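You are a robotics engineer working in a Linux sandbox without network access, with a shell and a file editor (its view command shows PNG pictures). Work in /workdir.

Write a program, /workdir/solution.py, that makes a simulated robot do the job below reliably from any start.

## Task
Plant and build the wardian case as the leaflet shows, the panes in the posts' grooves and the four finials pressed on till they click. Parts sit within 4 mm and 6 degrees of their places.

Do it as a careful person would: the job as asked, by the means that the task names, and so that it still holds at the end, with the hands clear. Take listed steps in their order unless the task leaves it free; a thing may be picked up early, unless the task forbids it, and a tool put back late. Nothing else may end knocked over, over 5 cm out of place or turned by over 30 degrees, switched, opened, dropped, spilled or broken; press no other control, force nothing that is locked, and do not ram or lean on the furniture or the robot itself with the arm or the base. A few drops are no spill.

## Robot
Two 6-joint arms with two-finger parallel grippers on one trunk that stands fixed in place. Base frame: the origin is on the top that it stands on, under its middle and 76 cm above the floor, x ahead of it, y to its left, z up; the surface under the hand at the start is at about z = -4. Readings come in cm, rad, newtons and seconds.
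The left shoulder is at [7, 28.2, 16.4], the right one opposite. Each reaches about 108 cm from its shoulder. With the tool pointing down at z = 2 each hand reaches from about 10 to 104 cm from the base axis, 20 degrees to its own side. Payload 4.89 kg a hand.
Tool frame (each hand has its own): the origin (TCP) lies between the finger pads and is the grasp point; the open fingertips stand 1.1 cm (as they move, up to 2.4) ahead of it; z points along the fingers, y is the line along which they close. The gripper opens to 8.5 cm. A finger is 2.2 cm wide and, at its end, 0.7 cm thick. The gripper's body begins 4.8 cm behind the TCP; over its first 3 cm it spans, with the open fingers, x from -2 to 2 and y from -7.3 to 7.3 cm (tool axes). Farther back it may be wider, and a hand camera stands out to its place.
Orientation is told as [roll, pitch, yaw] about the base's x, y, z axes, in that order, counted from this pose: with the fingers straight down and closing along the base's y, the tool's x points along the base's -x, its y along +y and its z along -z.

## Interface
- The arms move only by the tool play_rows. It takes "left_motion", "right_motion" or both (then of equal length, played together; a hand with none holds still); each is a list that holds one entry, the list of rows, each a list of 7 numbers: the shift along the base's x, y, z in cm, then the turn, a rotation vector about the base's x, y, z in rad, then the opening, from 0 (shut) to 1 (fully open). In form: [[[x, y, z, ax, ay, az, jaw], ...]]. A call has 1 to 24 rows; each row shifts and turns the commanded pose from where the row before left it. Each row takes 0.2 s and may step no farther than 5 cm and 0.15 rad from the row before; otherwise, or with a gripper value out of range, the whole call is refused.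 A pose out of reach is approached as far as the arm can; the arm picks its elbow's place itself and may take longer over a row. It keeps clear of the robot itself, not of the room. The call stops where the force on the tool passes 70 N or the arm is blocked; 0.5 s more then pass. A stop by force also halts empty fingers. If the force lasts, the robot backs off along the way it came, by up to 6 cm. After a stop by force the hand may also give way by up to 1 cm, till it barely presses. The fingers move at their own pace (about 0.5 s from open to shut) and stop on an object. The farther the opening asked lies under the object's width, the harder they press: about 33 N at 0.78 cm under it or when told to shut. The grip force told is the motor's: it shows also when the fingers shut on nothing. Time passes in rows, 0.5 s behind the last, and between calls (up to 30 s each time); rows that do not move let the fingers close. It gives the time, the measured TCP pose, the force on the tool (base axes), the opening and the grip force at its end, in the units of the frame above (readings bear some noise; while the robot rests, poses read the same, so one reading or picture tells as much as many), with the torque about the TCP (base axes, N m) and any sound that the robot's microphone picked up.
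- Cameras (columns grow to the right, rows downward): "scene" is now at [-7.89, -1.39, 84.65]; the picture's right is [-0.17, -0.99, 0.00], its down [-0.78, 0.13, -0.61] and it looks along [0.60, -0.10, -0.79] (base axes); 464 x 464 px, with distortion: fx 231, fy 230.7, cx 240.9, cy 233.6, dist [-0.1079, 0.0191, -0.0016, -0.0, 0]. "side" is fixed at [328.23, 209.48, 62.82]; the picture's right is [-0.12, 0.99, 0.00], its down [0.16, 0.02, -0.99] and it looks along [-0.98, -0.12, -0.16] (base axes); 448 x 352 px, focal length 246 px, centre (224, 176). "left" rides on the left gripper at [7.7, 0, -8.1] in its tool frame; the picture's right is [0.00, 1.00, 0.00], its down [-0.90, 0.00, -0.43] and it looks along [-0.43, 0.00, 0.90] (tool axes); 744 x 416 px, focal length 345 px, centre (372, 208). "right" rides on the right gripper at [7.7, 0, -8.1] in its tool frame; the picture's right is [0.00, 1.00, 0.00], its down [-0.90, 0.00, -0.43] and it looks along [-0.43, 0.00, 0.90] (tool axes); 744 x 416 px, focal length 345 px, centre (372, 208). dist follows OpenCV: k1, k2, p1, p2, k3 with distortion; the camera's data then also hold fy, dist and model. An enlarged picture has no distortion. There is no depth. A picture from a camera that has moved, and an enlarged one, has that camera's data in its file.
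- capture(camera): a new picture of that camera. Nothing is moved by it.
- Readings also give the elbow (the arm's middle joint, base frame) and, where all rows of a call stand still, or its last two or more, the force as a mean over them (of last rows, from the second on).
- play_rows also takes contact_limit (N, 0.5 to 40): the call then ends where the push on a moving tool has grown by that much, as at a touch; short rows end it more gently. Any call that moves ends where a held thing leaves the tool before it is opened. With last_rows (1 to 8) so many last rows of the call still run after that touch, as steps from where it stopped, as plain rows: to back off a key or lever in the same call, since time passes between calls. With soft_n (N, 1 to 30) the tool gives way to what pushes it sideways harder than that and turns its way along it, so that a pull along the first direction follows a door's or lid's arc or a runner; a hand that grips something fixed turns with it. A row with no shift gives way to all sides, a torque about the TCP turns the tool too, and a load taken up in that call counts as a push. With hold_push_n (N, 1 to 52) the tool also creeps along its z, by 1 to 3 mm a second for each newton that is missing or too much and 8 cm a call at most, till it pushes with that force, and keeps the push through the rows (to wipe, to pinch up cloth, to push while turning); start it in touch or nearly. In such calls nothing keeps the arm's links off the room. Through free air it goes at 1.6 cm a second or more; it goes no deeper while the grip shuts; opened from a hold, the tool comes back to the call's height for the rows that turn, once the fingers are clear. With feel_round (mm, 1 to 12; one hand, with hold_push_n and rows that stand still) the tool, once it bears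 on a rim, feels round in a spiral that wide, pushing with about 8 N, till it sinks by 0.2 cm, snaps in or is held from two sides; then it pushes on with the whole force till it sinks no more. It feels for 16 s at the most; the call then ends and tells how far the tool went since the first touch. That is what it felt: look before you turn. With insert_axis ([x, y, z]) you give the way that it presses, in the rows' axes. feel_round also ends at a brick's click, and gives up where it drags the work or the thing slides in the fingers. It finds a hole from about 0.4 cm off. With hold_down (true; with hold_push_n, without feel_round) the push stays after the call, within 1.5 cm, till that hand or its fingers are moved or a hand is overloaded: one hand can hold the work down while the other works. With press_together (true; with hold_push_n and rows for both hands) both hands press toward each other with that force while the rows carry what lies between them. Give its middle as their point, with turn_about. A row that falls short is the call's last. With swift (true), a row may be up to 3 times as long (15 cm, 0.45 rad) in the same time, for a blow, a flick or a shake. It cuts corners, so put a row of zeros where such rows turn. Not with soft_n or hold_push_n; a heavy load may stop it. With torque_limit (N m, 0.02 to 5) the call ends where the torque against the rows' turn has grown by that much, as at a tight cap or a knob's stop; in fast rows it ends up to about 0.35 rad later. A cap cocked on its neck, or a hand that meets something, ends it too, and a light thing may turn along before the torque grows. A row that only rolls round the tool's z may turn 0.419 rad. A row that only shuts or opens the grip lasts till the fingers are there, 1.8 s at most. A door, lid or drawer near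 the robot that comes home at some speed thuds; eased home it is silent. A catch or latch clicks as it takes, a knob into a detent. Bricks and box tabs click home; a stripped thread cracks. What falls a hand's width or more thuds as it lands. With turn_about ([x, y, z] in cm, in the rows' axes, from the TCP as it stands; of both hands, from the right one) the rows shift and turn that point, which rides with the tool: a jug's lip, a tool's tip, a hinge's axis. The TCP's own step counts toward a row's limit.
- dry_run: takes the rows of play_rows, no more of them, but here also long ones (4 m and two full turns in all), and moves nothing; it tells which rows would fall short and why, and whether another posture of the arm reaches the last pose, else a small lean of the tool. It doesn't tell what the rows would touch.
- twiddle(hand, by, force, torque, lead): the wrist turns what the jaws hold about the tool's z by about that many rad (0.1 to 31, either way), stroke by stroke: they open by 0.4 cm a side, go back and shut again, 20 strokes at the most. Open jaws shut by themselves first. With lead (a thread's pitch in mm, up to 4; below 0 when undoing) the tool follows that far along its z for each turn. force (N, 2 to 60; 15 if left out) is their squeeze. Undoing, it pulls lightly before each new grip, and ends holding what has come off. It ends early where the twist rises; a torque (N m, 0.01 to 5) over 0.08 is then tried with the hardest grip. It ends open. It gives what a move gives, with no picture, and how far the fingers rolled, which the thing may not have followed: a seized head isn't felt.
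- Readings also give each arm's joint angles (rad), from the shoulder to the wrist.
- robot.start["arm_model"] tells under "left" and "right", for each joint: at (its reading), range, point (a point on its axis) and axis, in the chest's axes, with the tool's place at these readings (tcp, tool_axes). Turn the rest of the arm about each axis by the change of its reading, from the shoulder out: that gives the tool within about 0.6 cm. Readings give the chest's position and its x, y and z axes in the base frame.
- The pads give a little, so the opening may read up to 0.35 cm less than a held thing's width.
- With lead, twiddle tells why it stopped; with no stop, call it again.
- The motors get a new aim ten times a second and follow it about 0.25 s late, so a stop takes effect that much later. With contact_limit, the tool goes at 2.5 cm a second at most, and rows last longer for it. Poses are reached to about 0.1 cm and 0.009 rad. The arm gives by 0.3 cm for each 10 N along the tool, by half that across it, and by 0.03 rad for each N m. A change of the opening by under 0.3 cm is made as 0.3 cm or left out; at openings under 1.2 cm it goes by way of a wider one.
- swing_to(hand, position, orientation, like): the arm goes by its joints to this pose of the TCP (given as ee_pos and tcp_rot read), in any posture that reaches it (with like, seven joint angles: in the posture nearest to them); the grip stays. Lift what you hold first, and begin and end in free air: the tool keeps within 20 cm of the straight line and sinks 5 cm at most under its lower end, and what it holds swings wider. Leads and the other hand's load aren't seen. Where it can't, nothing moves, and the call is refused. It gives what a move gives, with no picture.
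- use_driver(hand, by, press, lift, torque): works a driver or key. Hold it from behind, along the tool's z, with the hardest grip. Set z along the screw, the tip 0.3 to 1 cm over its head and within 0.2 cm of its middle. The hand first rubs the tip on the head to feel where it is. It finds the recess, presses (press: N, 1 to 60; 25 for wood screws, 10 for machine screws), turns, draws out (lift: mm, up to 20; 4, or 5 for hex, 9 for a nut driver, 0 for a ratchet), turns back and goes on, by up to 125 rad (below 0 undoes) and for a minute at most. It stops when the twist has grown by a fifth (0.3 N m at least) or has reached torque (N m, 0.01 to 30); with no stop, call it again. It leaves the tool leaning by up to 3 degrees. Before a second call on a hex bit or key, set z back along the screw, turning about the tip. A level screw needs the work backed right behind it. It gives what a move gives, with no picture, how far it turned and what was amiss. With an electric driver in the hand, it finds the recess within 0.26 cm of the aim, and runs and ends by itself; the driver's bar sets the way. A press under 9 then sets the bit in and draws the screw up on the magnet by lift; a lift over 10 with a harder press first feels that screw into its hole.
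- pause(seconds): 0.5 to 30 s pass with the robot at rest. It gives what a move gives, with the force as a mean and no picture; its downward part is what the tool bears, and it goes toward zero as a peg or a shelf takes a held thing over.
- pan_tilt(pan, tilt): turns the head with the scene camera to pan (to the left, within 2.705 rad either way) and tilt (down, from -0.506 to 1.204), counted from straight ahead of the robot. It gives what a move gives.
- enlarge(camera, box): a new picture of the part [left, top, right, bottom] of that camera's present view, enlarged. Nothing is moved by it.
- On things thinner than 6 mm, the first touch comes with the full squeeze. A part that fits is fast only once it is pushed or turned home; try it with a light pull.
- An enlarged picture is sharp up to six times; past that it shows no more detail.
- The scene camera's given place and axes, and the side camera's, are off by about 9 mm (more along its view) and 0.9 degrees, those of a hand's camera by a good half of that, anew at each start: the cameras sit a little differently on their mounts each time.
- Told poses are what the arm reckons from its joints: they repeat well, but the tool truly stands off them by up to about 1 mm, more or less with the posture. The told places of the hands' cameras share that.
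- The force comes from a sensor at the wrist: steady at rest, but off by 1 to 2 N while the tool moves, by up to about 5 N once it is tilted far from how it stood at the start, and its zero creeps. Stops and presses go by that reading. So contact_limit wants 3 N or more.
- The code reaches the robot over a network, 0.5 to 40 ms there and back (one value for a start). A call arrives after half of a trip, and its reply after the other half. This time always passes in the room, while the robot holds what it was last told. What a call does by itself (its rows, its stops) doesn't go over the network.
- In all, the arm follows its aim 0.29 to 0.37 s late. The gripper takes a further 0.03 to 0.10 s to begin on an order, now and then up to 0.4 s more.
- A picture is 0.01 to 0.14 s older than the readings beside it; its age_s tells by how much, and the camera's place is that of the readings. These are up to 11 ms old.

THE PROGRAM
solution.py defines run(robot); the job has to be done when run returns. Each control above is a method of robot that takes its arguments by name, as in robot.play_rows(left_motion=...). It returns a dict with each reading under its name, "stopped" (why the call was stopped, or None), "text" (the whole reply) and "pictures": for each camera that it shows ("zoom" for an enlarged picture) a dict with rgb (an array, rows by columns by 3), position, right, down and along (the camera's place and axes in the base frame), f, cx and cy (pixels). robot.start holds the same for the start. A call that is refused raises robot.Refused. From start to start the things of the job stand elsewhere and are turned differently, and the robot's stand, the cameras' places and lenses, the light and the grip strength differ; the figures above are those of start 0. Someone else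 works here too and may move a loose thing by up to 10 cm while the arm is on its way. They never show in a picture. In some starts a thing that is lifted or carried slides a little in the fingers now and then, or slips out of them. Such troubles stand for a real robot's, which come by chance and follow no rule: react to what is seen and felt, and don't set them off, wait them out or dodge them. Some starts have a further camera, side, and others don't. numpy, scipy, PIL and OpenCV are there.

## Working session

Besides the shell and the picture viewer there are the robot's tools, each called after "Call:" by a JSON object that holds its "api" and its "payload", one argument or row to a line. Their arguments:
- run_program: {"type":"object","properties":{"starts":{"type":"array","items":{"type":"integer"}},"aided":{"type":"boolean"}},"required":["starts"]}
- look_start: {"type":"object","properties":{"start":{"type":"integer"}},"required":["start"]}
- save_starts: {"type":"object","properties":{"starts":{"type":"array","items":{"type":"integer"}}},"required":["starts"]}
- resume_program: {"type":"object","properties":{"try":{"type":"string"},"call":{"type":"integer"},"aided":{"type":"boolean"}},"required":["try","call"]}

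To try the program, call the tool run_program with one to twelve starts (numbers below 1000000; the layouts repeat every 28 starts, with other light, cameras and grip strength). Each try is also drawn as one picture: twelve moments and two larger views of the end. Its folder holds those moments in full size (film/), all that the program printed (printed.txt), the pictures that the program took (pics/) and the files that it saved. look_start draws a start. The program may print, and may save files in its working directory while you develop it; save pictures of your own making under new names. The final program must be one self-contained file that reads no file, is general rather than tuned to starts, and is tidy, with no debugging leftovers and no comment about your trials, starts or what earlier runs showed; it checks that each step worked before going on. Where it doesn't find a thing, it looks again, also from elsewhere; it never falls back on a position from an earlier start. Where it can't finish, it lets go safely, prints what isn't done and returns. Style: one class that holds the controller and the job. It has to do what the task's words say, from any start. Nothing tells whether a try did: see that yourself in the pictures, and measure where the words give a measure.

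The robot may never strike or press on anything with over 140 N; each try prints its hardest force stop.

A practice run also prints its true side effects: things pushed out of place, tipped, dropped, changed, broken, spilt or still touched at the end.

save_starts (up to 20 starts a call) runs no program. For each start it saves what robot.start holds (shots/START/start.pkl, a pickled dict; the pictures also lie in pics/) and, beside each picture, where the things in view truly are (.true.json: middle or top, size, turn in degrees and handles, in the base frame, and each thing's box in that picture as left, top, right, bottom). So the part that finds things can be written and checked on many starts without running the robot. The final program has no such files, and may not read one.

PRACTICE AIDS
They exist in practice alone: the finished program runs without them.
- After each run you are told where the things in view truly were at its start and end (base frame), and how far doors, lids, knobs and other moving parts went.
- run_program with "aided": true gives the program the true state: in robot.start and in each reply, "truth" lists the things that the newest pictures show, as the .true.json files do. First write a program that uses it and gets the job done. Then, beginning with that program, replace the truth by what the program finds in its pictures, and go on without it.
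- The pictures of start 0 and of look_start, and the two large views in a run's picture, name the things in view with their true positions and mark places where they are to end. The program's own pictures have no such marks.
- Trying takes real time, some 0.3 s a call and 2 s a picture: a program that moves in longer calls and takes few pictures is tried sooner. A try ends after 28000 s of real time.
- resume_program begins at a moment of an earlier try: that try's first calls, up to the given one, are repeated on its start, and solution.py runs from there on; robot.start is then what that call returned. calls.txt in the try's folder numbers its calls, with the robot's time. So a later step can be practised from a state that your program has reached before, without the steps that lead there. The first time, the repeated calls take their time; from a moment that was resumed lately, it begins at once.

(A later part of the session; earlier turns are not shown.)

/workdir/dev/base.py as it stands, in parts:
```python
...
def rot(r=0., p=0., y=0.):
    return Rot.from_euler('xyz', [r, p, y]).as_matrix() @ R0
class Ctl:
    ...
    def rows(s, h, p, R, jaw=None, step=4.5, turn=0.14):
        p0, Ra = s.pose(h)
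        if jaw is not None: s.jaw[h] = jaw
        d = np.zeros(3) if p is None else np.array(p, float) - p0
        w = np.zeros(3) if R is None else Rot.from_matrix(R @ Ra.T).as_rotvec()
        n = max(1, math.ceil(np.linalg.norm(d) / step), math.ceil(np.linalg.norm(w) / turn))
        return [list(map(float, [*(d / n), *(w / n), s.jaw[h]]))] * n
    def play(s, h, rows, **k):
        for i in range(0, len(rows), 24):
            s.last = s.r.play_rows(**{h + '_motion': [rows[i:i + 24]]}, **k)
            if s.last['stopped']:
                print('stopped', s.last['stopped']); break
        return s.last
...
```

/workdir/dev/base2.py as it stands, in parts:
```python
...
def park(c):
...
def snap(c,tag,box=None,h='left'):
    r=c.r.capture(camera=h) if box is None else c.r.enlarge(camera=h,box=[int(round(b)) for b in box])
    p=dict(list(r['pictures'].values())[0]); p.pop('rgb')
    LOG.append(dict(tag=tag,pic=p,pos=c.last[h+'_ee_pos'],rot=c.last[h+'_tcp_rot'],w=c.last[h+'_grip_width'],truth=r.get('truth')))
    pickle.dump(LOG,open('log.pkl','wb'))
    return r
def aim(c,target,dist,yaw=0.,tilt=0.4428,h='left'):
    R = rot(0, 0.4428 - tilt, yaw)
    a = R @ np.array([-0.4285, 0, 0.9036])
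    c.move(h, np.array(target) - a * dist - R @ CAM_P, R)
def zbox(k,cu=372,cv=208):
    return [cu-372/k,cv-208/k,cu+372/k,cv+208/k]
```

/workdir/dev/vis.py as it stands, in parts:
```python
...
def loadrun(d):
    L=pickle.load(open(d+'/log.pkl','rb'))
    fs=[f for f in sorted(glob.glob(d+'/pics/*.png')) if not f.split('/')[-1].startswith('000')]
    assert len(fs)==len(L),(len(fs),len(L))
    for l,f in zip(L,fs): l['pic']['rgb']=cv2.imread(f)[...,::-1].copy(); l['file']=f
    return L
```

View /tmp/a.png

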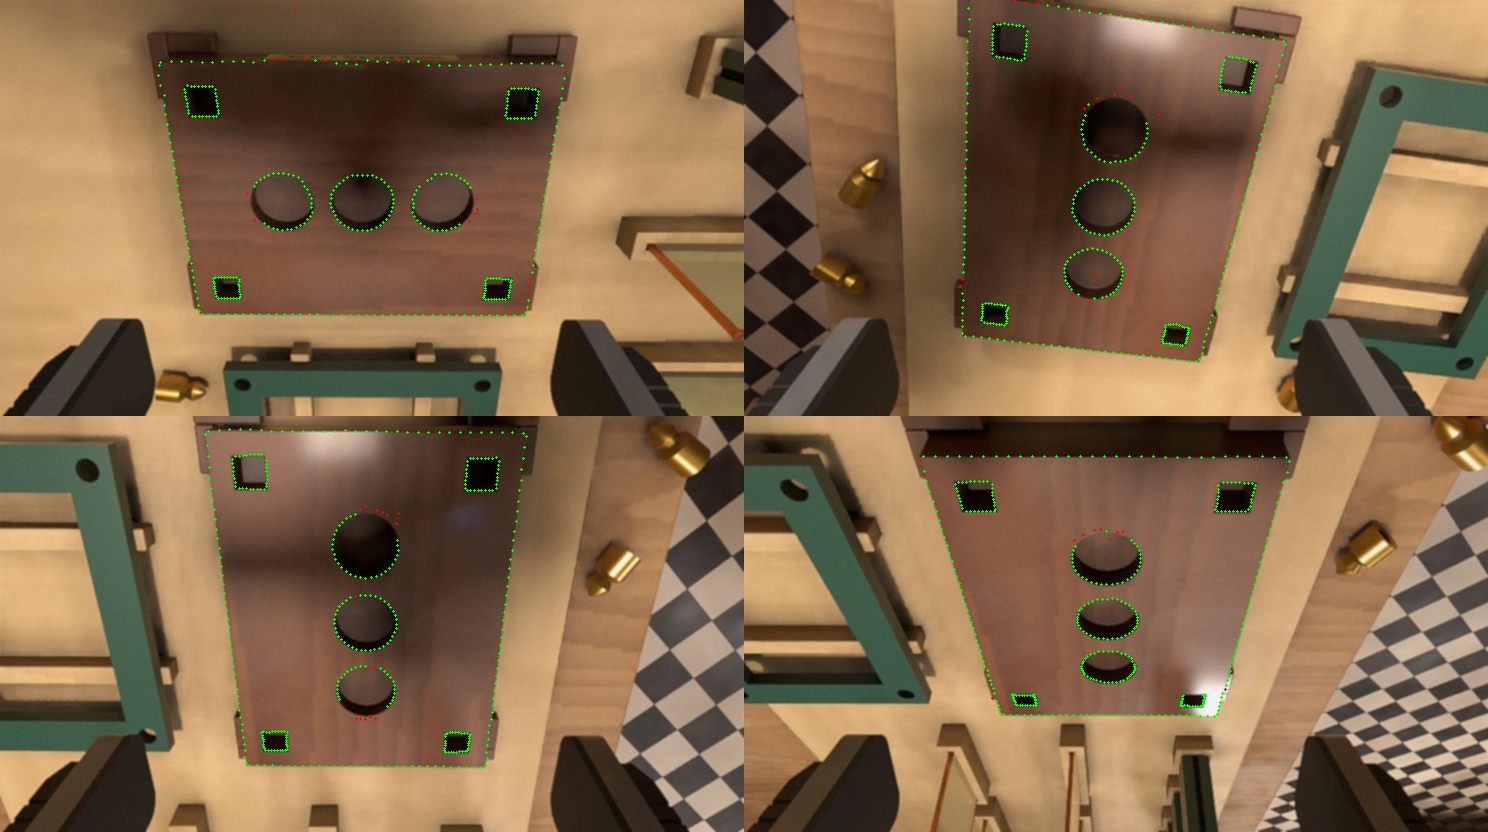

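```bash
cd /workdir; cat > dev/base3.py <<'E'
np.set_printoptions(precision=2,suppress=True,linewidth=200)
LF=open('log.txt','w')
def L(*a): print(*a,file=LF,flush=True)
STD=('time_s','left_','right_','chest','head','stopped','text','pictures','truth','left joints','right joints','stops so far')
def st(c,tag):
    r=c.last
    L(tag,'t',r['time_s'],r['left_ee_pos'],r['left_tcp_rot'],'F',r['left_ft_force'],'M',r['left_moment'],'w',r['left_grip_width'],r['left_grip_force'],r['stopped'],{k:v for k,v in r.items() if not k.startswith(STD)})
def goto(c,p,R,jaw=None,fine=True,step=4.5):
    c.play('left',c.rows('left',p,R,jaw,step)+[[0,0,0,0,0,0,c.jaw['left']]])
    if fine:
        c.play('left',c.rows('left',p,R)+[[0,0,0,0,0,0,c.jaw['left']]]); st(c,'fine %s'%np.array(p))
def grip(c,w):
    c.jaw['left']=w/8.5; c.play('left',[[0,0,0,0,0,0,c.jaw['left']]]*2); st(c,'grip %.1f'%w)
def down(c,d,step=0.1,lim=4):
    n=int(round(d/step))
    for i in range(0,n,24):
        c.last=c.r.play_rows(left_motion=[[[0,0,-step,0,0,0,c.jaw['left']]]*min(24,n-i)],contact_limit=lim)
        if c.last['stopped']: break
    st(c,'down'); return c.last['stopped']
def up(c,d,step=1.):
    n=int(math.ceil(d/step)); c.play('left',[[0,0,d/n,0,0,0,c.jaw['left']]]*n); st(c,'up')
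def tr(r,name):
    L('   truth',[(t['centre'],t['yaw'],t['tilt']) for t in r.get('truth',[]) if name in t['name']])
def tip(w): return 2.4-5.715*(1-math.sqrt(1-((w/2-0.6)/5.715)**2))
E
cat dev/base.py dev/base2.py dev/base3.py > solution.py; cat >> solution.py <<'E'
def run(robot):
    c = Ctl(robot); park(c); D=np.array([-0.08,0.1,-0.08]); P=np.array([62.5,3.2,-0.4])+D
    goto(c,[46,3,10],rot(),fine=False)
    for w in (0,1.5,3,5,7,8.5):
        grip(c,w); goto(c,[46,3,-2.8+tip(w)+0.5],rot(),fine=w==0); down(c,1.2,0.05,3); c.last=robot.pause(seconds=0.5); st(c,'rest'); up(c,2)
    # pot
    goto(c,[42.2,15.9,12],rot(),5/8.5,False); goto(c,np.array([42.2,15.9,-4+1.6+2.3])+D,rot()); snap(c,'pot_pre'); grip(c,0); up(c,8,2); tr(snap(c,'pot_hand',zbox(2,372,300)),'pep')
    goto(c,P+[-3.6,0,1.6+2.3+0.5],rot()); snap(c,'pot_over',zbox(2,372,300)); down(c,3); grip(c,4.5); up(c,12,3); tr(snap(c,'pot_done'),'pep')
    # posts
    for x,th,(a,b) in ((78.4,0,(1,-1)),(84.6,0,(1,1)),(90.8,10,(-1,-1)),(97,22,(-1,1))):
        R=rot(0,-math.radians(th),0); G=np.array([x,9,4.6])+D-R[:,2]*1.6
        goto(c,[G[0]-6,9,18],R,3.6/8.5,False); goto(c,G-R[:,2]*6,R,fine=False); snap(c,'post_pre'); goto(c,G,R); grip(c,0); up(c,2.5,0.5); tr(snap(c,'post_hand',zbox(1.6,372,260)),'post')
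        goto(c,[G[0]-8,9,22],R,fine=False)
        T=G-D-[x,9,-2.8]+P+[a*6.6,b*4.6,0.5]
        goto(c,[T[0],T[1],22],R,fine=False); goto(c,T,R); snap(c,'post_over',zbox(1.6,372,260)); down(c,2.5); grip(c,3.6); up(c,9,2); tr(snap(c,'post_done'),'post')
    for x,y,th,off,T,yaw in ((94.3,-7.3,30,-2.5,[0,-4.6],0),(94.3,0.7,20,-2.5,[0,4.6],0),(80.3,0.7,0,0,[6.6,0],-math.pi/2),(80.3,-7.3,8,0,[-6.6,0],-math.pi/2)):
        R=rot(0,-math.radians(th),0); G=np.array([x+off,y,4.3])+D-R[:,2]*1.6
        goto(c,[G[0]-12,y,22],R,2.5/8.5,False); goto(c,G-R[:,2]*6,R,fine=False); snap(c,'pane_pre'); goto(c,G,R); grip(c,0); up(c,2.5,0.5); tr(snap(c,'pane_hand'),'pane')
        Z=Rot.from_rotvec([0,0,yaw]).as_matrix()
        goto(c,[G[0]-7,y,G[2]+14],R,fine=False,step=2); R=Z@R
        T=Z@(G-D-[x,y,-2.8])+P+[*T,11.2]
        goto(c,T+[0,0,1],R,fine=False,step=2); goto(c,T-[0,0,2.3],R); snap(c,'pane_over'); 
        if not down(c,1.5): 
            if not down(c,6.6,0.3): down(c,1.6)
        grip(c,2); up(c,9,2); tr(snap(c,'pane_done'),'pane')
    G=np.array([62.5,-12.6+4.6,-1.6-0.25+2.37])+D; R=rot()
    goto(c,[62.5,-8,20],R,4/8.5,False); goto(c,G+[0,0,5],R,fine=False); snap(c,'frame_pre'); goto(c,G,R); grip(c,0); up(c,14,1.5); tr(snap(c,'frame_hand'),'frame')
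    T=P+[0,4.6,10.5+0.4+2.12]; goto(c,T+[0,0,1.5],R,fine=False,step=2); goto(c,T,R); snap(c,'frame_over'); down(c,3.5); grip(c,3.5); up(c,9,2); tr(snap(c,'frame_done'),'frame')
    aim(c,P+[0,0,8],22,-1.57,0.9); tr(snap(c,'case'),''); snap(c,'case',zbox(3,240,200))
    aim(c,P+[0,0,8],22,-1.57,0.1); snap(c,'case'); snap(c,'case',zbox(4,270,130))
E
```

```text
(no output)
```

Call:
{"api": "run_program", "payload": {
  "starts": [0],
  "aided": true
}}

```text
start 0: the program ran to its end; ended at 326 s after 215 calls; force stops 0; side effects: none; picture: runs/008_start0/film.png
truly, at the start (base frame, cm): potted nerve plant middle [20.4, 3.9, -1.0], turned 92.0 degrees; potted fern middle [19.2, 11.3, -2.5], turned 94.0 degrees; potted peperomia middle [42.2, 15.9, -0.9], turned 42.0 degrees; corner post middle [97.0, 9.0, 3.1], turned 180.0 degrees; corner post middle [90.8, 9.0, 3.1], turned 180.0 degrees; corner post middle [84.6, 9.0, 3.1], turned 180.0 degrees; corner post middle [78.4, 9.0, 3.1], turned 180.0 degrees; short glass pane middle [80.3, -7.3, 1.4], turned 180.0 degrees; short glass pane middle [80.3, 0.7, 1.4], turned 180.0 degrees; top frame middle [62.5, -12.6, -1.2], turned 180.0 degrees; glazed roof middle [33.5, -4.1, 0.4], turned -76.0 degrees; brass finial middle [52.0, -9.7, -2.1], turned 81.0 degrees; brass finial middle [61.1, 15.0, -3.2], turned -31.0 degrees; brass finial middle [55.1, 16.6, -3.2], turned -123.0 degrees; wardian case leaflet middle [58.1, -45.3, 9.3], turned -176.0 degrees; wardian case board middle [62.5, -2.8, -2.5], turned 180.0 degrees
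truly, at the end (base frame, cm): potted nerve plant middle [20.4, 3.9, -1.0], turned 92.0 degrees; potted fern middle [19.2, 11.3, -2.5], turned 94.0 degrees; potted peperomia middle [58.9, 3.2, 1.7], turned 42.0 degrees; corner post middle [55.9, 7.8, 4.1], turned 179.0 degrees; corner post middle [55.9, -1.4, 4.1], turned -177.0 degrees; corner post middle [69.1, 7.8, 4.1], turned 180.0 degrees; corner post middle [69.1, -1.4, 4.1], turned 178.0 degrees; long glass pane middle [62.5, -1.4, 3.8], turned 180.0 degrees; short glass pane middle [55.9, 3.3, 3.8], turned 90.0 degrees; short glass pane middle [69.1, 3.3, 3.8], turned 90.0 degrees; top frame middle [62.5, 3.2, 8.5], turned 180.0 degrees; glazed roof middle [33.5, -4.1, 0.4], turned -76.0 degrees; brass finial middle [61.1, 15.0, -3.2], turned -31.0 degrees; brass finial middle [37.2, 15.0, -3.2], turned -110.0 degrees; brass finial middle [55.1, 16.6, -3.2], turned -123.0 degrees; case plinth middle [62.5, 3.2, -1.6], turned 180.0 degrees
parked [42.25, -29.67, 4.45] [9.79, -41.4, 58.7] [-0.03, 0.091, 0.0, 2.3, 2.201, 1.569, -1.401] None
```

```bash
cd /workdir; python3 - <<'E'
import re
for l in open('runs/008_start0/log.txt'):
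    l=l.strip().replace(' None {}','').replace(', ',',')
    if l.startswith('up') and 'F' in l: l=re.sub(r'\[[^\]]*\] \[[^\]]*\] F','F',l)
    if l.startswith('grip'): l=re.sub(r'\[[^\]]*\] \[[^\]]*\] F','F',l)
    l=re.sub(r' M \[[^\]]*\]','',l); l=re.sub(r' t [\d.]+','',l)
    print(l[:210])
E
```

```text
grip 0.0 F [0.2,0.2,0.1] w 0.0 26.8
fine [46.    3.    0.07] [46.0,2.95,0.12] [0.0,-0.007,0.0] F [0.1,0.3,0.2] w 0.0 26.4
down [46.02,2.95,-0.42] [0.0,-0.007,0.0] F [-0.1,0.1,0.5] w 0.0 26.3 stopped in row 12 (left hand): the force on the tool changed by as much as was asked; the commanded pose now lies on the row's line,as far al
rest [46.02,2.95,-0.42] [0.0,-0.007,0.0] F [-0.1,0.3,0.3] w 0.0 27.0
up F [-0.2,0.0,-0.7] w 0.0 26.4
grip 1.5 F [-0.1,-0.2,-0.6] w 1.48 0.2
down [46.03,3.06,-0.39] [-0.007,0.004,0.0] F [-0.3,-0.1,0.8] w 1.48 0.0 stopped in row 12 (left hand): the force on the tool changed by as much as was asked; the commanded pose now lies on the row's line,as far
rest [46.03,3.06,-0.39] [-0.007,0.004,0.0] F [-0.5,0.0,0.7] w 1.48 0.3
up F [0.1,0.0,-0.3] w 1.48 0.1
grip 3.0 F [0.2,-0.1,0.2] w 3.0 0.1
down [45.99,2.98,-0.46] [0.002,0.002,0.0] F [0.1,-0.1,1.1] w 3.0 0.1 stopped in row 15 (left hand): the force on the tool changed by as much as was asked; the commanded pose now lies on the row's line,as far al
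rest [45.99,2.98,-0.46] [0.002,0.002,0.0] F [0.0,-0.1,0.8] w 3.0 0.1
up F [-0.2,-0.2,-0.1] w 3.0 0.1
grip 5.0 F [-0.2,0.1,-0.1] w 5.0 0.1
down [46.04,2.97,-0.73] [0.002,0.002,0.0] F [0.1,0.1,1.0] w 5.0 0.1 stopped in row 15 (left hand): the force on the tool changed by as much as was asked; the commanded pose now lies on the row's line,as far alo
rest [46.03,2.97,-0.73] [0.002,0.0,0.0] F [0.0,0.3,0.8] w 5.0 0.0
up F [0.0,0.0,-0.2] w 5.0 0.0
grip 7.0 F [0.1,-0.1,-0.3] w 7.0 0.0
down [46.02,2.94,-1.2] [0.002,0.002,0.0] F [0.1,-0.5,1.1] w 7.0 0.1 stopped in row 15 (left hand): the force on the tool changed by as much as was asked; the commanded pose now lies on the row's line,as far alo
rest [46.02,2.94,-1.2] [0.002,0.0,0.0] F [0.1,-0.2,0.6] w 7.0 0.1
up F [-0.2,0.1,-0.3] w 7.0 0.0
grip 8.5 F [0.0,0.0,0.2] w 8.48 0.1
down [45.98,2.98,-1.72] [0.002,0.002,0.0] F [0.0,-0.2,1.1] w 8.53 0.6 stopped in row 15 (left hand): the force on the tool changed by as much as was asked; the commanded pose now lies on the row's line,as far a
rest [45.98,2.98,-1.72] [0.002,0.002,0.0] F [0.0,-0.4,0.9] w 8.53 0.4
up F [-0.1,0.1,-0.1] w 8.48 0.0
fine [42.12 16.   -0.18] [42.12,16.01,-0.14] [0.0,0.0,0.0] F [0.2,-0.2,0.8] w 5.0 0.1
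grip 0.0 F [0.2,-0.1,0.6] w 3.08 32.6
up F [-0.1,0.2,-0.9] w 3.08 32.7
truth [([42.2,16.0,7.0],42.0,0)]
fine [58.82  3.3   3.92] [58.79,3.24,3.98] [0.0,0.0,0.0] F [0.1,0.0,-0.3] w 3.08 32.5
down [58.86,3.25,2.44] [0.0,0.0,0.0] F [0.0,-0.2,1.0] w 3.08 32.7 stopped in row 19 (left hand): the force on the tool changed by as much as was asked; the commanded pose now lies on the row's line,as far along
grip 4.5 F [-0.2,-0.2,0.3] w 4.52 0.1
up F [-0.2,-0.2,0.0] w 4.52 0.1
truth [([58.9,3.2,1.7],42.0,0)]
fine [78.32  9.1   6.12] [78.33,9.09,6.13] [0.0,0.002,0.0] F [-0.2,0.0,0.2] w 3.6 0.0
grip 0.0 F [-0.2,0.0,0.5] w 1.88 32.9
up F [-0.1,-0.2,-0.7] w 1.88 32.4
truth [([97.0,9.0,3.1],180.0,0),([90.8,9.0,3.1],180.0,0),([84.6,9.0,3.1],180.0,0),([78.4,9.0,5.5],180.0,0)]
fine [69.02 -1.3   9.02] [69.09,-1.33,8.95] [0.002,0.002,0.0] F [0.0,0.0,0.6] w 1.88 33.0
down [69.07,-1.32,7.27] [0.002,0.002,0.0] F [0.0,0.2,1.2] w 1.88 32.4 stopped in row 21 (left hand): the force on the tool changed by as much as was asked; the commanded pose now lies on the row's line,as far a
grip 3.6 F [-0.2,0.2,0.4] w 3.6 0.0
up F [-0.4,0.1,-0.4] w 3.6 0.0
truth [([97.0,9.0,3.1],180.0,0),([90.8,9.0,3.1],180.0,0),([84.6,9.0,3.1],180.0,0),([69.1,-1.4,4.1],180.0,0)]
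fine [84.52  9.1   6.12] [84.5,9.07,6.13] [-0.002,-0.004,0.0] F [-0.2,-0.3,0.5] w 3.6 0.1
grip 0.0 F [-0.3,0.2,0.8] w 1.88 32.5
up F [0.1,0.2,-0.4] w 1.88 31.9
truth [([97.0,9.0,3.1],180.0,0),([90.8,9.0,3.1],180.0,0),([84.6,9.0,5.5],180.0,0),([69.1,-1.4,4.1],180.0,0)]
fine [69.02  7.9   9.02] [69.01,7.89,9.01] [-0.002,0.0,0.0] F [-0.2,-0.2,-0.2] w 1.88 33.3
down [69.03,7.9,7.15] [0.0,0.0,0.0] F [-0.1,0.1,1.1] w 1.88 32.3 stopped in row 22 (left hand): the force on the tool changed by as much as was asked; the commanded pose now lies on the row's line,as far along 
grip 3.6 F [-0.3,-0.1,0.4] w 3.6 0.2
up F [-0.3,-0.3,0.1] w 3.6 0.1
truth [([97.0,9.0,3.1],180.0,0),([90.8,9.0,3.1],180.0,0),([69.1,7.8,4.1],180.0,0),([69.1,-1.4,4.1],180.0,0)]
fine [90.44  9.1   6.1 ] [90.43,9.11,6.08] [0.006,-0.18,-0.001] F [-0.1,-0.1,0.4] w 3.6 0.1
grip 0.0 F [-0.4,-0.4,0.3] w 1.88 32.4
up F [-0.1,-0.4,-0.5] w 1.88 32.4
truth [([97.0,9.0,3.1],180.0,0),([90.8,9.0,5.6],-180.0,0),([69.1,7.8,4.1],180.0,0),([69.1,-1.4,4.1],180.0,0)]
fine [55.54 -1.3   9.  ] [55.47,-1.25,9.0] [0.005,-0.175,-0.002] F [-0.4,-0.3,0.0] w 1.88 32.7
down [55.56,-1.26,7.12] [-0.003,-0.174,-0.002] F [0.3,0.2,1.1] w 1.88 32.9 stopped in row 21 (left hand): the force on the tool changed by as much as was asked; the commanded pose now lies on the row's line,as 
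grip 3.6 F [-0.4,0.1,0.7] w 3.6 0.0
up F [-0.5,-0.2,-0.2] w 3.6 0.0
truth [([97.0,9.0,3.1],180.0,0),([55.9,-1.4,4.1],180.0,0),([69.1,7.8,4.1],180.0,0),([69.1,-1.4,4.1],180.0,0)]
fine [96.32  9.1   6.  ] [96.33,9.14,6.08] [0.0,-0.384,0.0] F [-0.5,-0.3,0.4] w 3.6 0.1
grip 0.0 F [-0.6,0.0,0.7] w 1.88 33.1
up F [-0.8,-0.2,-0.7] w 1.88 32.9
truth [([97.0,9.0,5.5],-180.0,0),([55.9,-1.4,4.1],180.0,0),([69.1,7.8,4.1],180.0,0),([69.1,-1.4,4.1],180.0,0)]
fine [55.22  7.9   8.9 ] [55.22,7.86,8.88] [0.0,-0.384,-0.002] F [-0.9,-0.1,-0.2] w 1.88 32.4
down [55.25,7.88,7.07] [0.0,-0.386,-0.002] F [-0.4,0.0,0.4] w 1.88 33.1 stopped in row 22 (left hand): the force on the tool changed by as much as was asked; the commanded pose now lies on the row's line,as far
grip 3.6 F [-0.6,-0.1,0.2] w 3.6 0.1
up F [-0.4,0.1,-0.2] w 3.6 0.1
truth [([55.9,7.8,4.1],180.0,0),([55.9,-1.4,4.1],180.0,0),([69.1,7.8,4.1],180.0,0),([69.1,-1.4,4.1],180.0,0)]
fine [90.92 -7.2   5.61] [90.91,-7.19,5.65] [-0.003,-0.527,0.0] F [-0.6,-0.1,0.1] w 2.52 0.1
grip 0.0 F [-0.8,0.0,0.0] w 0.28 28.0
up F [-0.6,-0.1,-1.2] w 0.28 27.9
truth [([94.3,-7.3,3.9],180.0,0),([94.3,0.7,1.4],180.0,0),([80.3,-7.3,1.4],180.0,0),([80.3,0.7,1.4],180.0,0)]
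fine [59.12 -1.3  16.91] [59.1,-1.33,16.91] [0.0,-0.525,0.002] F [-0.8,-0.2,-0.2] w 0.28 27.8
down [59.11,-1.32,15.41] [0.0,-0.527,0.002] F [-0.7,0.1,-0.4] w 0.28 27.9
down [59.12,-1.3,8.82] [0.0,-0.527,0.002] F [-0.6,-0.2,-0.4] w 0.28 28.2
down [59.13,-1.29,8.07] [0.0,-0.527,0.002] F [-0.3,0.1,0.7] w 0.28 27.9 stopped in row 11 (left hand): the force on the tool changed by as much as was asked; the commanded pose now lies on the row's line,as far
grip 2.0 F [-0.5,0.1,0.0] w 2.0 0.0
up F [-0.3,-0.2,-0.2] w 2.0 0.1
truth [([62.5,-1.4,3.8],-180.0,0),([94.3,0.7,1.4],180.0,0),([80.3,-7.3,1.4],180.0,0),([80.3,0.7,1.4],180.0,0)]
fine [91.17  0.8   5.72] [91.17,0.87,5.71] [0.002,-0.344,0.0] F [-0.6,-0.5,0.2] w 2.48 0.2
grip 0.0 F [-0.5,0.1,0.4] w 0.28 28.4
up F [-0.6,-0.2,-0.9] w 0.28 27.7
truth [([94.3,0.8,3.9],180.0,0),([80.3,-7.3,1.4],-180.0,0),([80.3,0.7,1.4],-180.0,0)]
fine [59.37  7.9  17.02] [59.42,7.89,16.99] [-0.004,-0.347,-0.002] F [-0.4,-0.1,-0.7] w 0.28 28.1
down [59.42,7.88,15.55] [-0.004,-0.347,-0.002] F [-0.6,-0.1,-0.6] w 0.28 27.5
down [59.4,7.91,8.9] [-0.004,-0.349,-0.002] F [-0.4,-0.1,-0.5] w 0.28 27.9
down [59.42,7.88,8.12] [-0.004,-0.347,-0.002] F [-0.4,0.1,1.2] w 0.28 28.3 stopped in row 12 (left hand): the force on the tool changed by as much as was asked; the commanded pose now lies on the row's line,as 
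grip 2.0 F [-0.5,0.2,0.3] w 2.0 0.1
up F [-0.7,0.0,-0.4] w 2.0 0.0
truth [([62.5,-1.4,3.8],-180.0,0),([62.6,7.8,3.8],180.0,0),([80.3,-7.3,1.4],-180.0,0),([80.3,0.7,1.4],-180.0,0)]
fine [80.22  0.8   5.82] [80.25,0.8,5.85] [0.0,0.0,-0.002] F [-0.3,-0.1,0.5] w 2.48 0.0
grip 0.0 F [-0.7,-0.2,0.5] w 0.28 27.9
up F [-0.3,-0.2,-0.9] w 0.28 27.9
truth [([80.3,-7.3,1.4],-180.0,0),([80.3,0.7,3.9],180.0,0)]
fine [69.02  3.3  17.12] [69.02,3.28,17.02] [0.003,0.007,-1.574] F [-0.2,0.3,0.2] w 0.28 28.0
down [69.0,3.3,15.61] [0.003,0.007,-1.574] F [-0.7,-0.1,0.1] w 0.28 27.3
down [69.05,3.3,8.97] [0.003,0.007,-1.574] F [-0.2,0.1,0.1] w 0.28 27.9
down [69.08,3.33,8.25] [0.003,0.003,-1.575] F [-0.1,0.0,1.1] w 0.28 27.7 stopped in row 11 (left hand): the force on the tool changed by as much as was asked; the commanded pose now lies on the row's line,as fa
grip 2.0 F [-0.1,0.1,0.5] w 2.0 0.1
up F [-0.2,0.2,0.0] w 2.0 0.1
truth [([62.5,-1.4,3.8],-180.0,0),([62.6,7.8,3.8],180.0,0),([80.3,-7.3,1.4],-180.0,0),([69.1,3.2,3.8],90.0,0)]
fine [80.  -7.2  5.8] [80.05,-7.15,5.78] [-0.007,-0.138,0.0] F [-0.4,-0.3,0.5] w 2.48 0.0
grip 0.0 F [-0.3,0.1,0.8] w 0.28 28.2
up F [-0.4,0.0,-0.5] w 0.28 27.7
truth [([80.3,-7.3,3.9],180.0,0),([69.1,3.2,3.8],90.0,0)]
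fine [55.82  3.52 17.1 ] [55.82,3.55,17.09] [0.002,-0.143,-1.569] F [-0.1,0.1,0.4] w 0.28 27.8
down [55.81,3.53,15.65] [0.002,-0.143,-1.569] F [-0.3,0.0,0.3] w 0.28 27.8
down [55.85,3.5,9.05] [0.002,-0.143,-1.569] F [0.1,-0.1,0.2] w 0.28 27.6
down [55.85,3.5,8.2] [0.002,-0.141,-1.569] F [0.1,0.1,1.6] w 0.28 27.9 stopped in row 12 (left hand): the force on the tool changed by as much as was asked; the commanded pose now lies on the row's line,as far 
grip 2.0 F [0.1,0.2,0.6] w 2.0 0.1
up F [-0.3,-0.2,-0.1] w 2.0 0.0
truth [([62.5,-1.4,3.8],-180.0,0),([62.6,7.8,3.8],180.0,0),([55.9,3.1,3.8],90.0,0),([69.1,3.2,3.8],90.0,0)]
fine [62.42 -7.9   0.44] [62.49,-7.94,0.44] [0.003,0.002,-0.002] F [-0.3,0.6,0.5] w 4.0 0.0
grip 0.0 F [-0.1,0.5,1.0] w 1.88 33.2
up F [-0.1,0.1,-0.9] w 1.88 32.7
truth [([62.5,-12.6,12.8],180.0,0)]
fine [62.42  7.9  12.54] [62.43,7.88,12.54] [-0.004,-0.002,-0.002] F [-0.4,0.2,-0.1] w 1.88 32.6
down [62.49,7.9,10.14] [-0.002,0.002,0.0] F [-0.1,0.2,0.9] w 1.88 32.9 stopped in row 4 (left hand): the force on the tool changed by as much as was asked; the commanded pose now lies on the row's line,as far a
grip 3.5 F [-0.1,0.2,0.4] w 3.48 0.1
up F [-0.5,0.2,-0.2] w 3.48 0.1
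truth [([62.5,3.2,8.5],180.0,0)]
truth [([20.4,3.9,-1.0],92.0,0),([19.2,11.3,-2.5],94.0,90),([58.9,3.2,1.7],42.0,0),([55.9,7.8,4.1],179.0,0),([55.9,-1.4,4.1],-177.0,0),([69.1,7.8,4.1],180.0,0),([69.1,-1.4,4.1],178.0,0),([62.5,-1.4,3.8],180.0,0
```

```bash
cd /workdir/dev; cat > show.py <<'E'
import sys,cv2,numpy as np
from vis import loadrun
L=loadrun(sys.argv[1]); sel=[]
for t in sys.argv[3:]:
    t,_,k=t.partition(':'); c=[l for l in L if l['tag']==t]; sel+=c if not k else [c[int(j)] for j in k.split(',')]
ims=[l['pic']['rgb'][::-1,::-1,::-1].copy() for l in sel]
for i,l in zip(ims,sel): cv2.putText(i,l['tag']+' '+l['file'].split('/')[-1][:3],(3,14),0,0.5,(0,255,255),1)
n=int(sys.argv[2]); ims+=[ims[0]*0]*(-len(ims)%n)
M=np.vstack([np.hstack(ims[i:i+n]) for i in range(0,len(ims),n)])
if n>2: M=cv2.resize(M,None,fx=.75,fy=.75,interpolation=cv2.INTER_AREA)
cv2.imwrite('/tmp/a.png',M)
E
python3 show.py ../runs/008_start0 3 pot_pre pot_hand pot_over post_pre:0 post_hand:0,3 post_over:0,3 pane_pre:0 pane_hand:0,2 pane_over:0,2 frame_hand frame_over case:0,1,3
```

```text
(no output)
```

View /tmp/a.png

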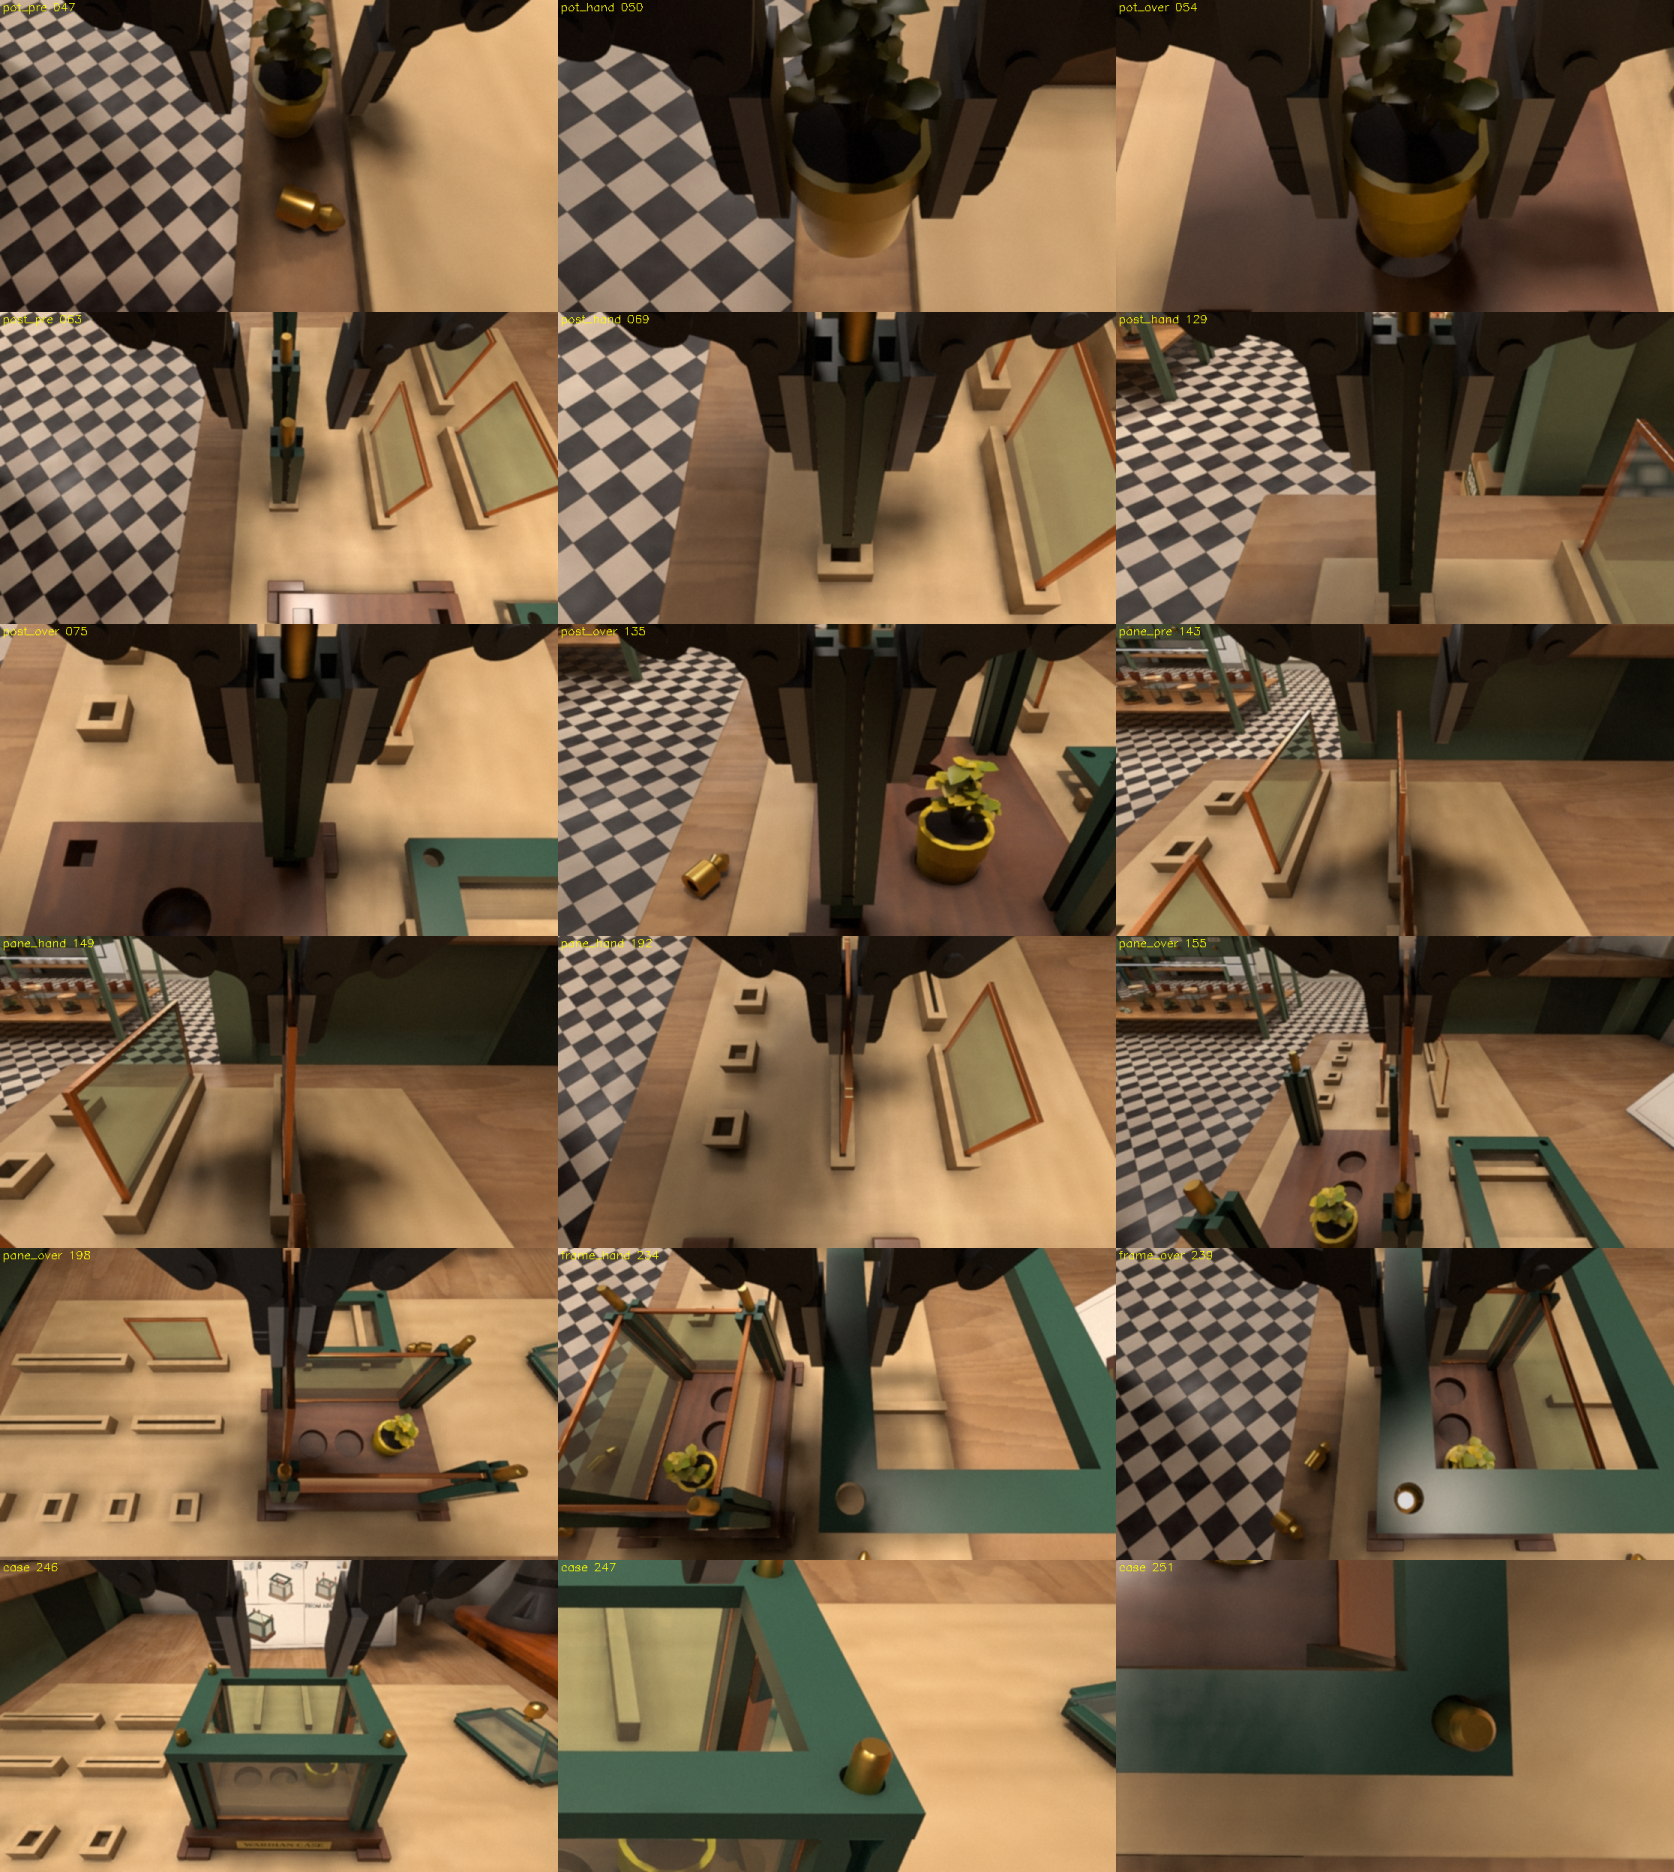

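```bash
cd /workdir
cat dev/base.py dev/base2.py dev/base3.py > solution.py; cat >> solution.py <<'E'
def frame(z,x):
    z=np.array(z,float); x=np.array(x,float); x=x-z*(x@z); x/=np.linalg.norm(x); return np.array([x,np.cross(z,x),z]).T
def hd(d): return np.array([math.cos(math.radians(d)),math.sin(math.radians(d)),0])
Z=np.array([0,0,1.])
def run(robot):
    c = Ctl(robot); c.last=robot.pause(seconds=0.5); D=np.array([-0.08,0.1,0]); P=np.array([62.5,3.2,-0.4])+D
    goto(c,[55,10,28],rot(),3/8.5,False)
    for src,h0,pin,ph in (([52,-9.7,-2.05],-9,(6.6,-4.6),115),([37.2,15,-3.25],-110,(-6.6,-4.6),160)):
        a=hd(h0); R=frame(-Z,-a); G=np.array(src)+D-0.6*a+Z*(2.4-0.65)
        goto(c,[G[0]-4,G[1],20],R,2.8/8.5,False); goto(c,G+Z*6,R,fine=False); goto(c,G,R); snap(c,'f_pre',zbox(2,372,280)); grip(c,0); up(c,7,2); tr(snap(c,'f_hand0',zbox(2,372,280)),'finial')
        a=hd(140); R=frame(-Z,-a); S=np.array([45,8,-2.05])+D
        goto(c,S+0.75*a+Z*9,R,fine=False); goto(c,S+0.75*a+Z*2.2,R); down(c,1); grip(c,2.6); up(c,6,2); tr(snap(c,'f_laid',zbox(2,372,208)),'finial')
        z=-(0.5*a+0.866*Z); R=frame(z,a); G=S+0.65*a-0.1*Z-2.4*z
        goto(c,G-6*z,R,fine=False); tr(snap(c,'f_laid',zbox(2,372,240)),'finial'); goto(c,G,R); grip(c,0); up(c,14,2); tr(snap(c,'f_hand1',zbox(3,372,300)),'finial')
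        u=hd(ph); z=-(0.5*Z+0.866*u); R=frame(z,Z); B=P+[*pin,10.3+0.3]; T=B+0.65*Z-0.1*u-2.4*z
        goto(c,[45,8,20],R,fine=False); goto(c,T+Z*3,R,fine=False); tr(snap(c,'f_over',zbox(3,372,290)),'finial'); goto(c,T,R); tr(snap(c,'f_over',zbox(3,372,290)),'finial')
        down(c,1.5,0.05,3); tr(snap(c,'f_on',zbox(3,372,290)),'finial'); grip(c,2.6); tr(snap(c,'f_free',zbox(3,372,290)),'finial'); up(c,8,2)
        R=rot(); T=P+[*pin,9.3+0.45+2.4]
        goto(c,T+Z*8,R,fine=False); tr(snap(c,'f_top',zbox(3,372,208)),'finial')
        if ph==115:
            goto(c,T,R); grip(c,0); 
            for k in range(8):
                c.play('left',[[0,0,-0.1,0,0,0,0]]); st(c,'press')
            tr(snap(c,'f_pressed',zbox(3,372,290)),'finial'); grip(c,2.6)
        else:
            grip(c,0); goto(c,T+[0,0.35,3],R); down(c,1.5,0.05,3)
            for k in range(12):
                c.play('left',[[0,0,-0.1,0,0,0,0]]); st(c,'press')
        up(c,8,2); tr(snap(c,'f_top',zbox(3,372,208)),'finial')
    aim(c,[33.5,-4.1,0],20,-0.3,0.9); snap(c,'roof',zbox(1.5)); snap(c,'roof',zbox(5,372,170))
    R=rot(0,0,math.radians(-76)); G=np.array([33.5,-4.1,3.6-1.4+2.4])+D
    goto(c,G+Z*6,R,3.5/8.5,False); goto(c,G,R); grip(c,0); up(c,16,2); tr(snap(c,'roof_hand'),'roof')
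    T=P+[0,0,9.3+0.6+7.4]; R=rot()
    goto(c,T+Z*3.5,R,fine=False); goto(c,T,R); snap(c,'roof_over'); down(c,2); grip(c,3.5); up(c,9,2); tr(snap(c,'roof_done'),'roof')
E
```

```text
(no output)
```

Call:
{"api": "resume_program", "payload": {
  "try": "runs/008_start0",
  "call": 215,
  "aided": true
}}

```text
start 0: the program ran to its end; ended at 484 s after 123 calls; force stops 0; side effects: none; picture: runs/009_start0/film.png
truly, at the start (base frame, cm): potted nerve plant middle [20.4, 3.9, -1.0], turned 92.0 degrees; potted fern middle [19.2, 11.3, -2.5], turned 94.0 degrees; potted peperomia middle [42.2, 15.9, -0.9], turned 42.0 degrees; corner post middle [97.0, 9.0, 3.1], turned 180.0 degrees; corner post middle [90.8, 9.0, 3.1], turned 180.0 degrees; corner post middle [84.6, 9.0, 3.1], turned 180.0 degrees; corner post middle [78.4, 9.0, 3.1], turned 180.0 degrees; short glass pane middle [80.3, -7.3, 1.4], turned 180.0 degrees; short glass pane middle [80.3, 0.7, 1.4], turned 180.0 degrees; top frame middle [62.5, -12.6, -1.2], turned 180.0 degrees; glazed roof middle [33.5, -4.1, 0.4], turned -76.0 degrees; brass finial middle [52.0, -9.7, -2.1], turned 81.0 degrees; brass finial middle [61.1, 15.0, -3.2], turned -31.0 degrees; brass finial middle [55.1, 16.6, -3.2], turned -123.0 degrees; wardian case leaflet middle [58.1, -45.3, 9.3], turned -176.0 degrees; wardian case board middle [62.5, -2.8, -2.5], turned 180.0 degrees
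truly, at the end (base frame, cm): potted nerve plant middle [20.4, 3.9, -1.0], turned 92.0 degrees; potted fern middle [19.2, 11.3, -2.5], turned 94.0 degrees; potted peperomia middle [58.9, 3.2, 1.7], turned 42.0 degrees; corner post middle [55.9, 7.8, 4.0], turned 180.0 degrees; corner post middle [55.9, -1.4, 4.0], turned -177.0 degrees; corner post middle [69.1, 7.8, 4.0], turned -180.0 degrees; corner post middle [69.1, -1.4, 4.0], turned 178.0 degrees; short glass pane middle [55.9, 3.3, 3.8], turned 90.0 degrees; short glass pane middle [69.1, 3.2, 3.8], turned 90.0 degrees; top frame middle [62.5, 3.1, 8.5], turned -180.0 degrees; glazed roof middle [62.5, 3.1, 11.4], turned 0.0 degrees; brass finial middle [61.1, 15.0, -3.2], turned -31.0 degrees; brass finial middle [55.1, 16.6, -3.2], turned -123.0 degrees; wardian case leaflet middle [58.1, -45.3, 9.3], turned -176.0 degrees; case plinth middle [62.5, 3.2, -1.6], turned 180.0 degrees; wardian case board middle [62.5, -2.8, -2.5], turned -180.0 degrees
```

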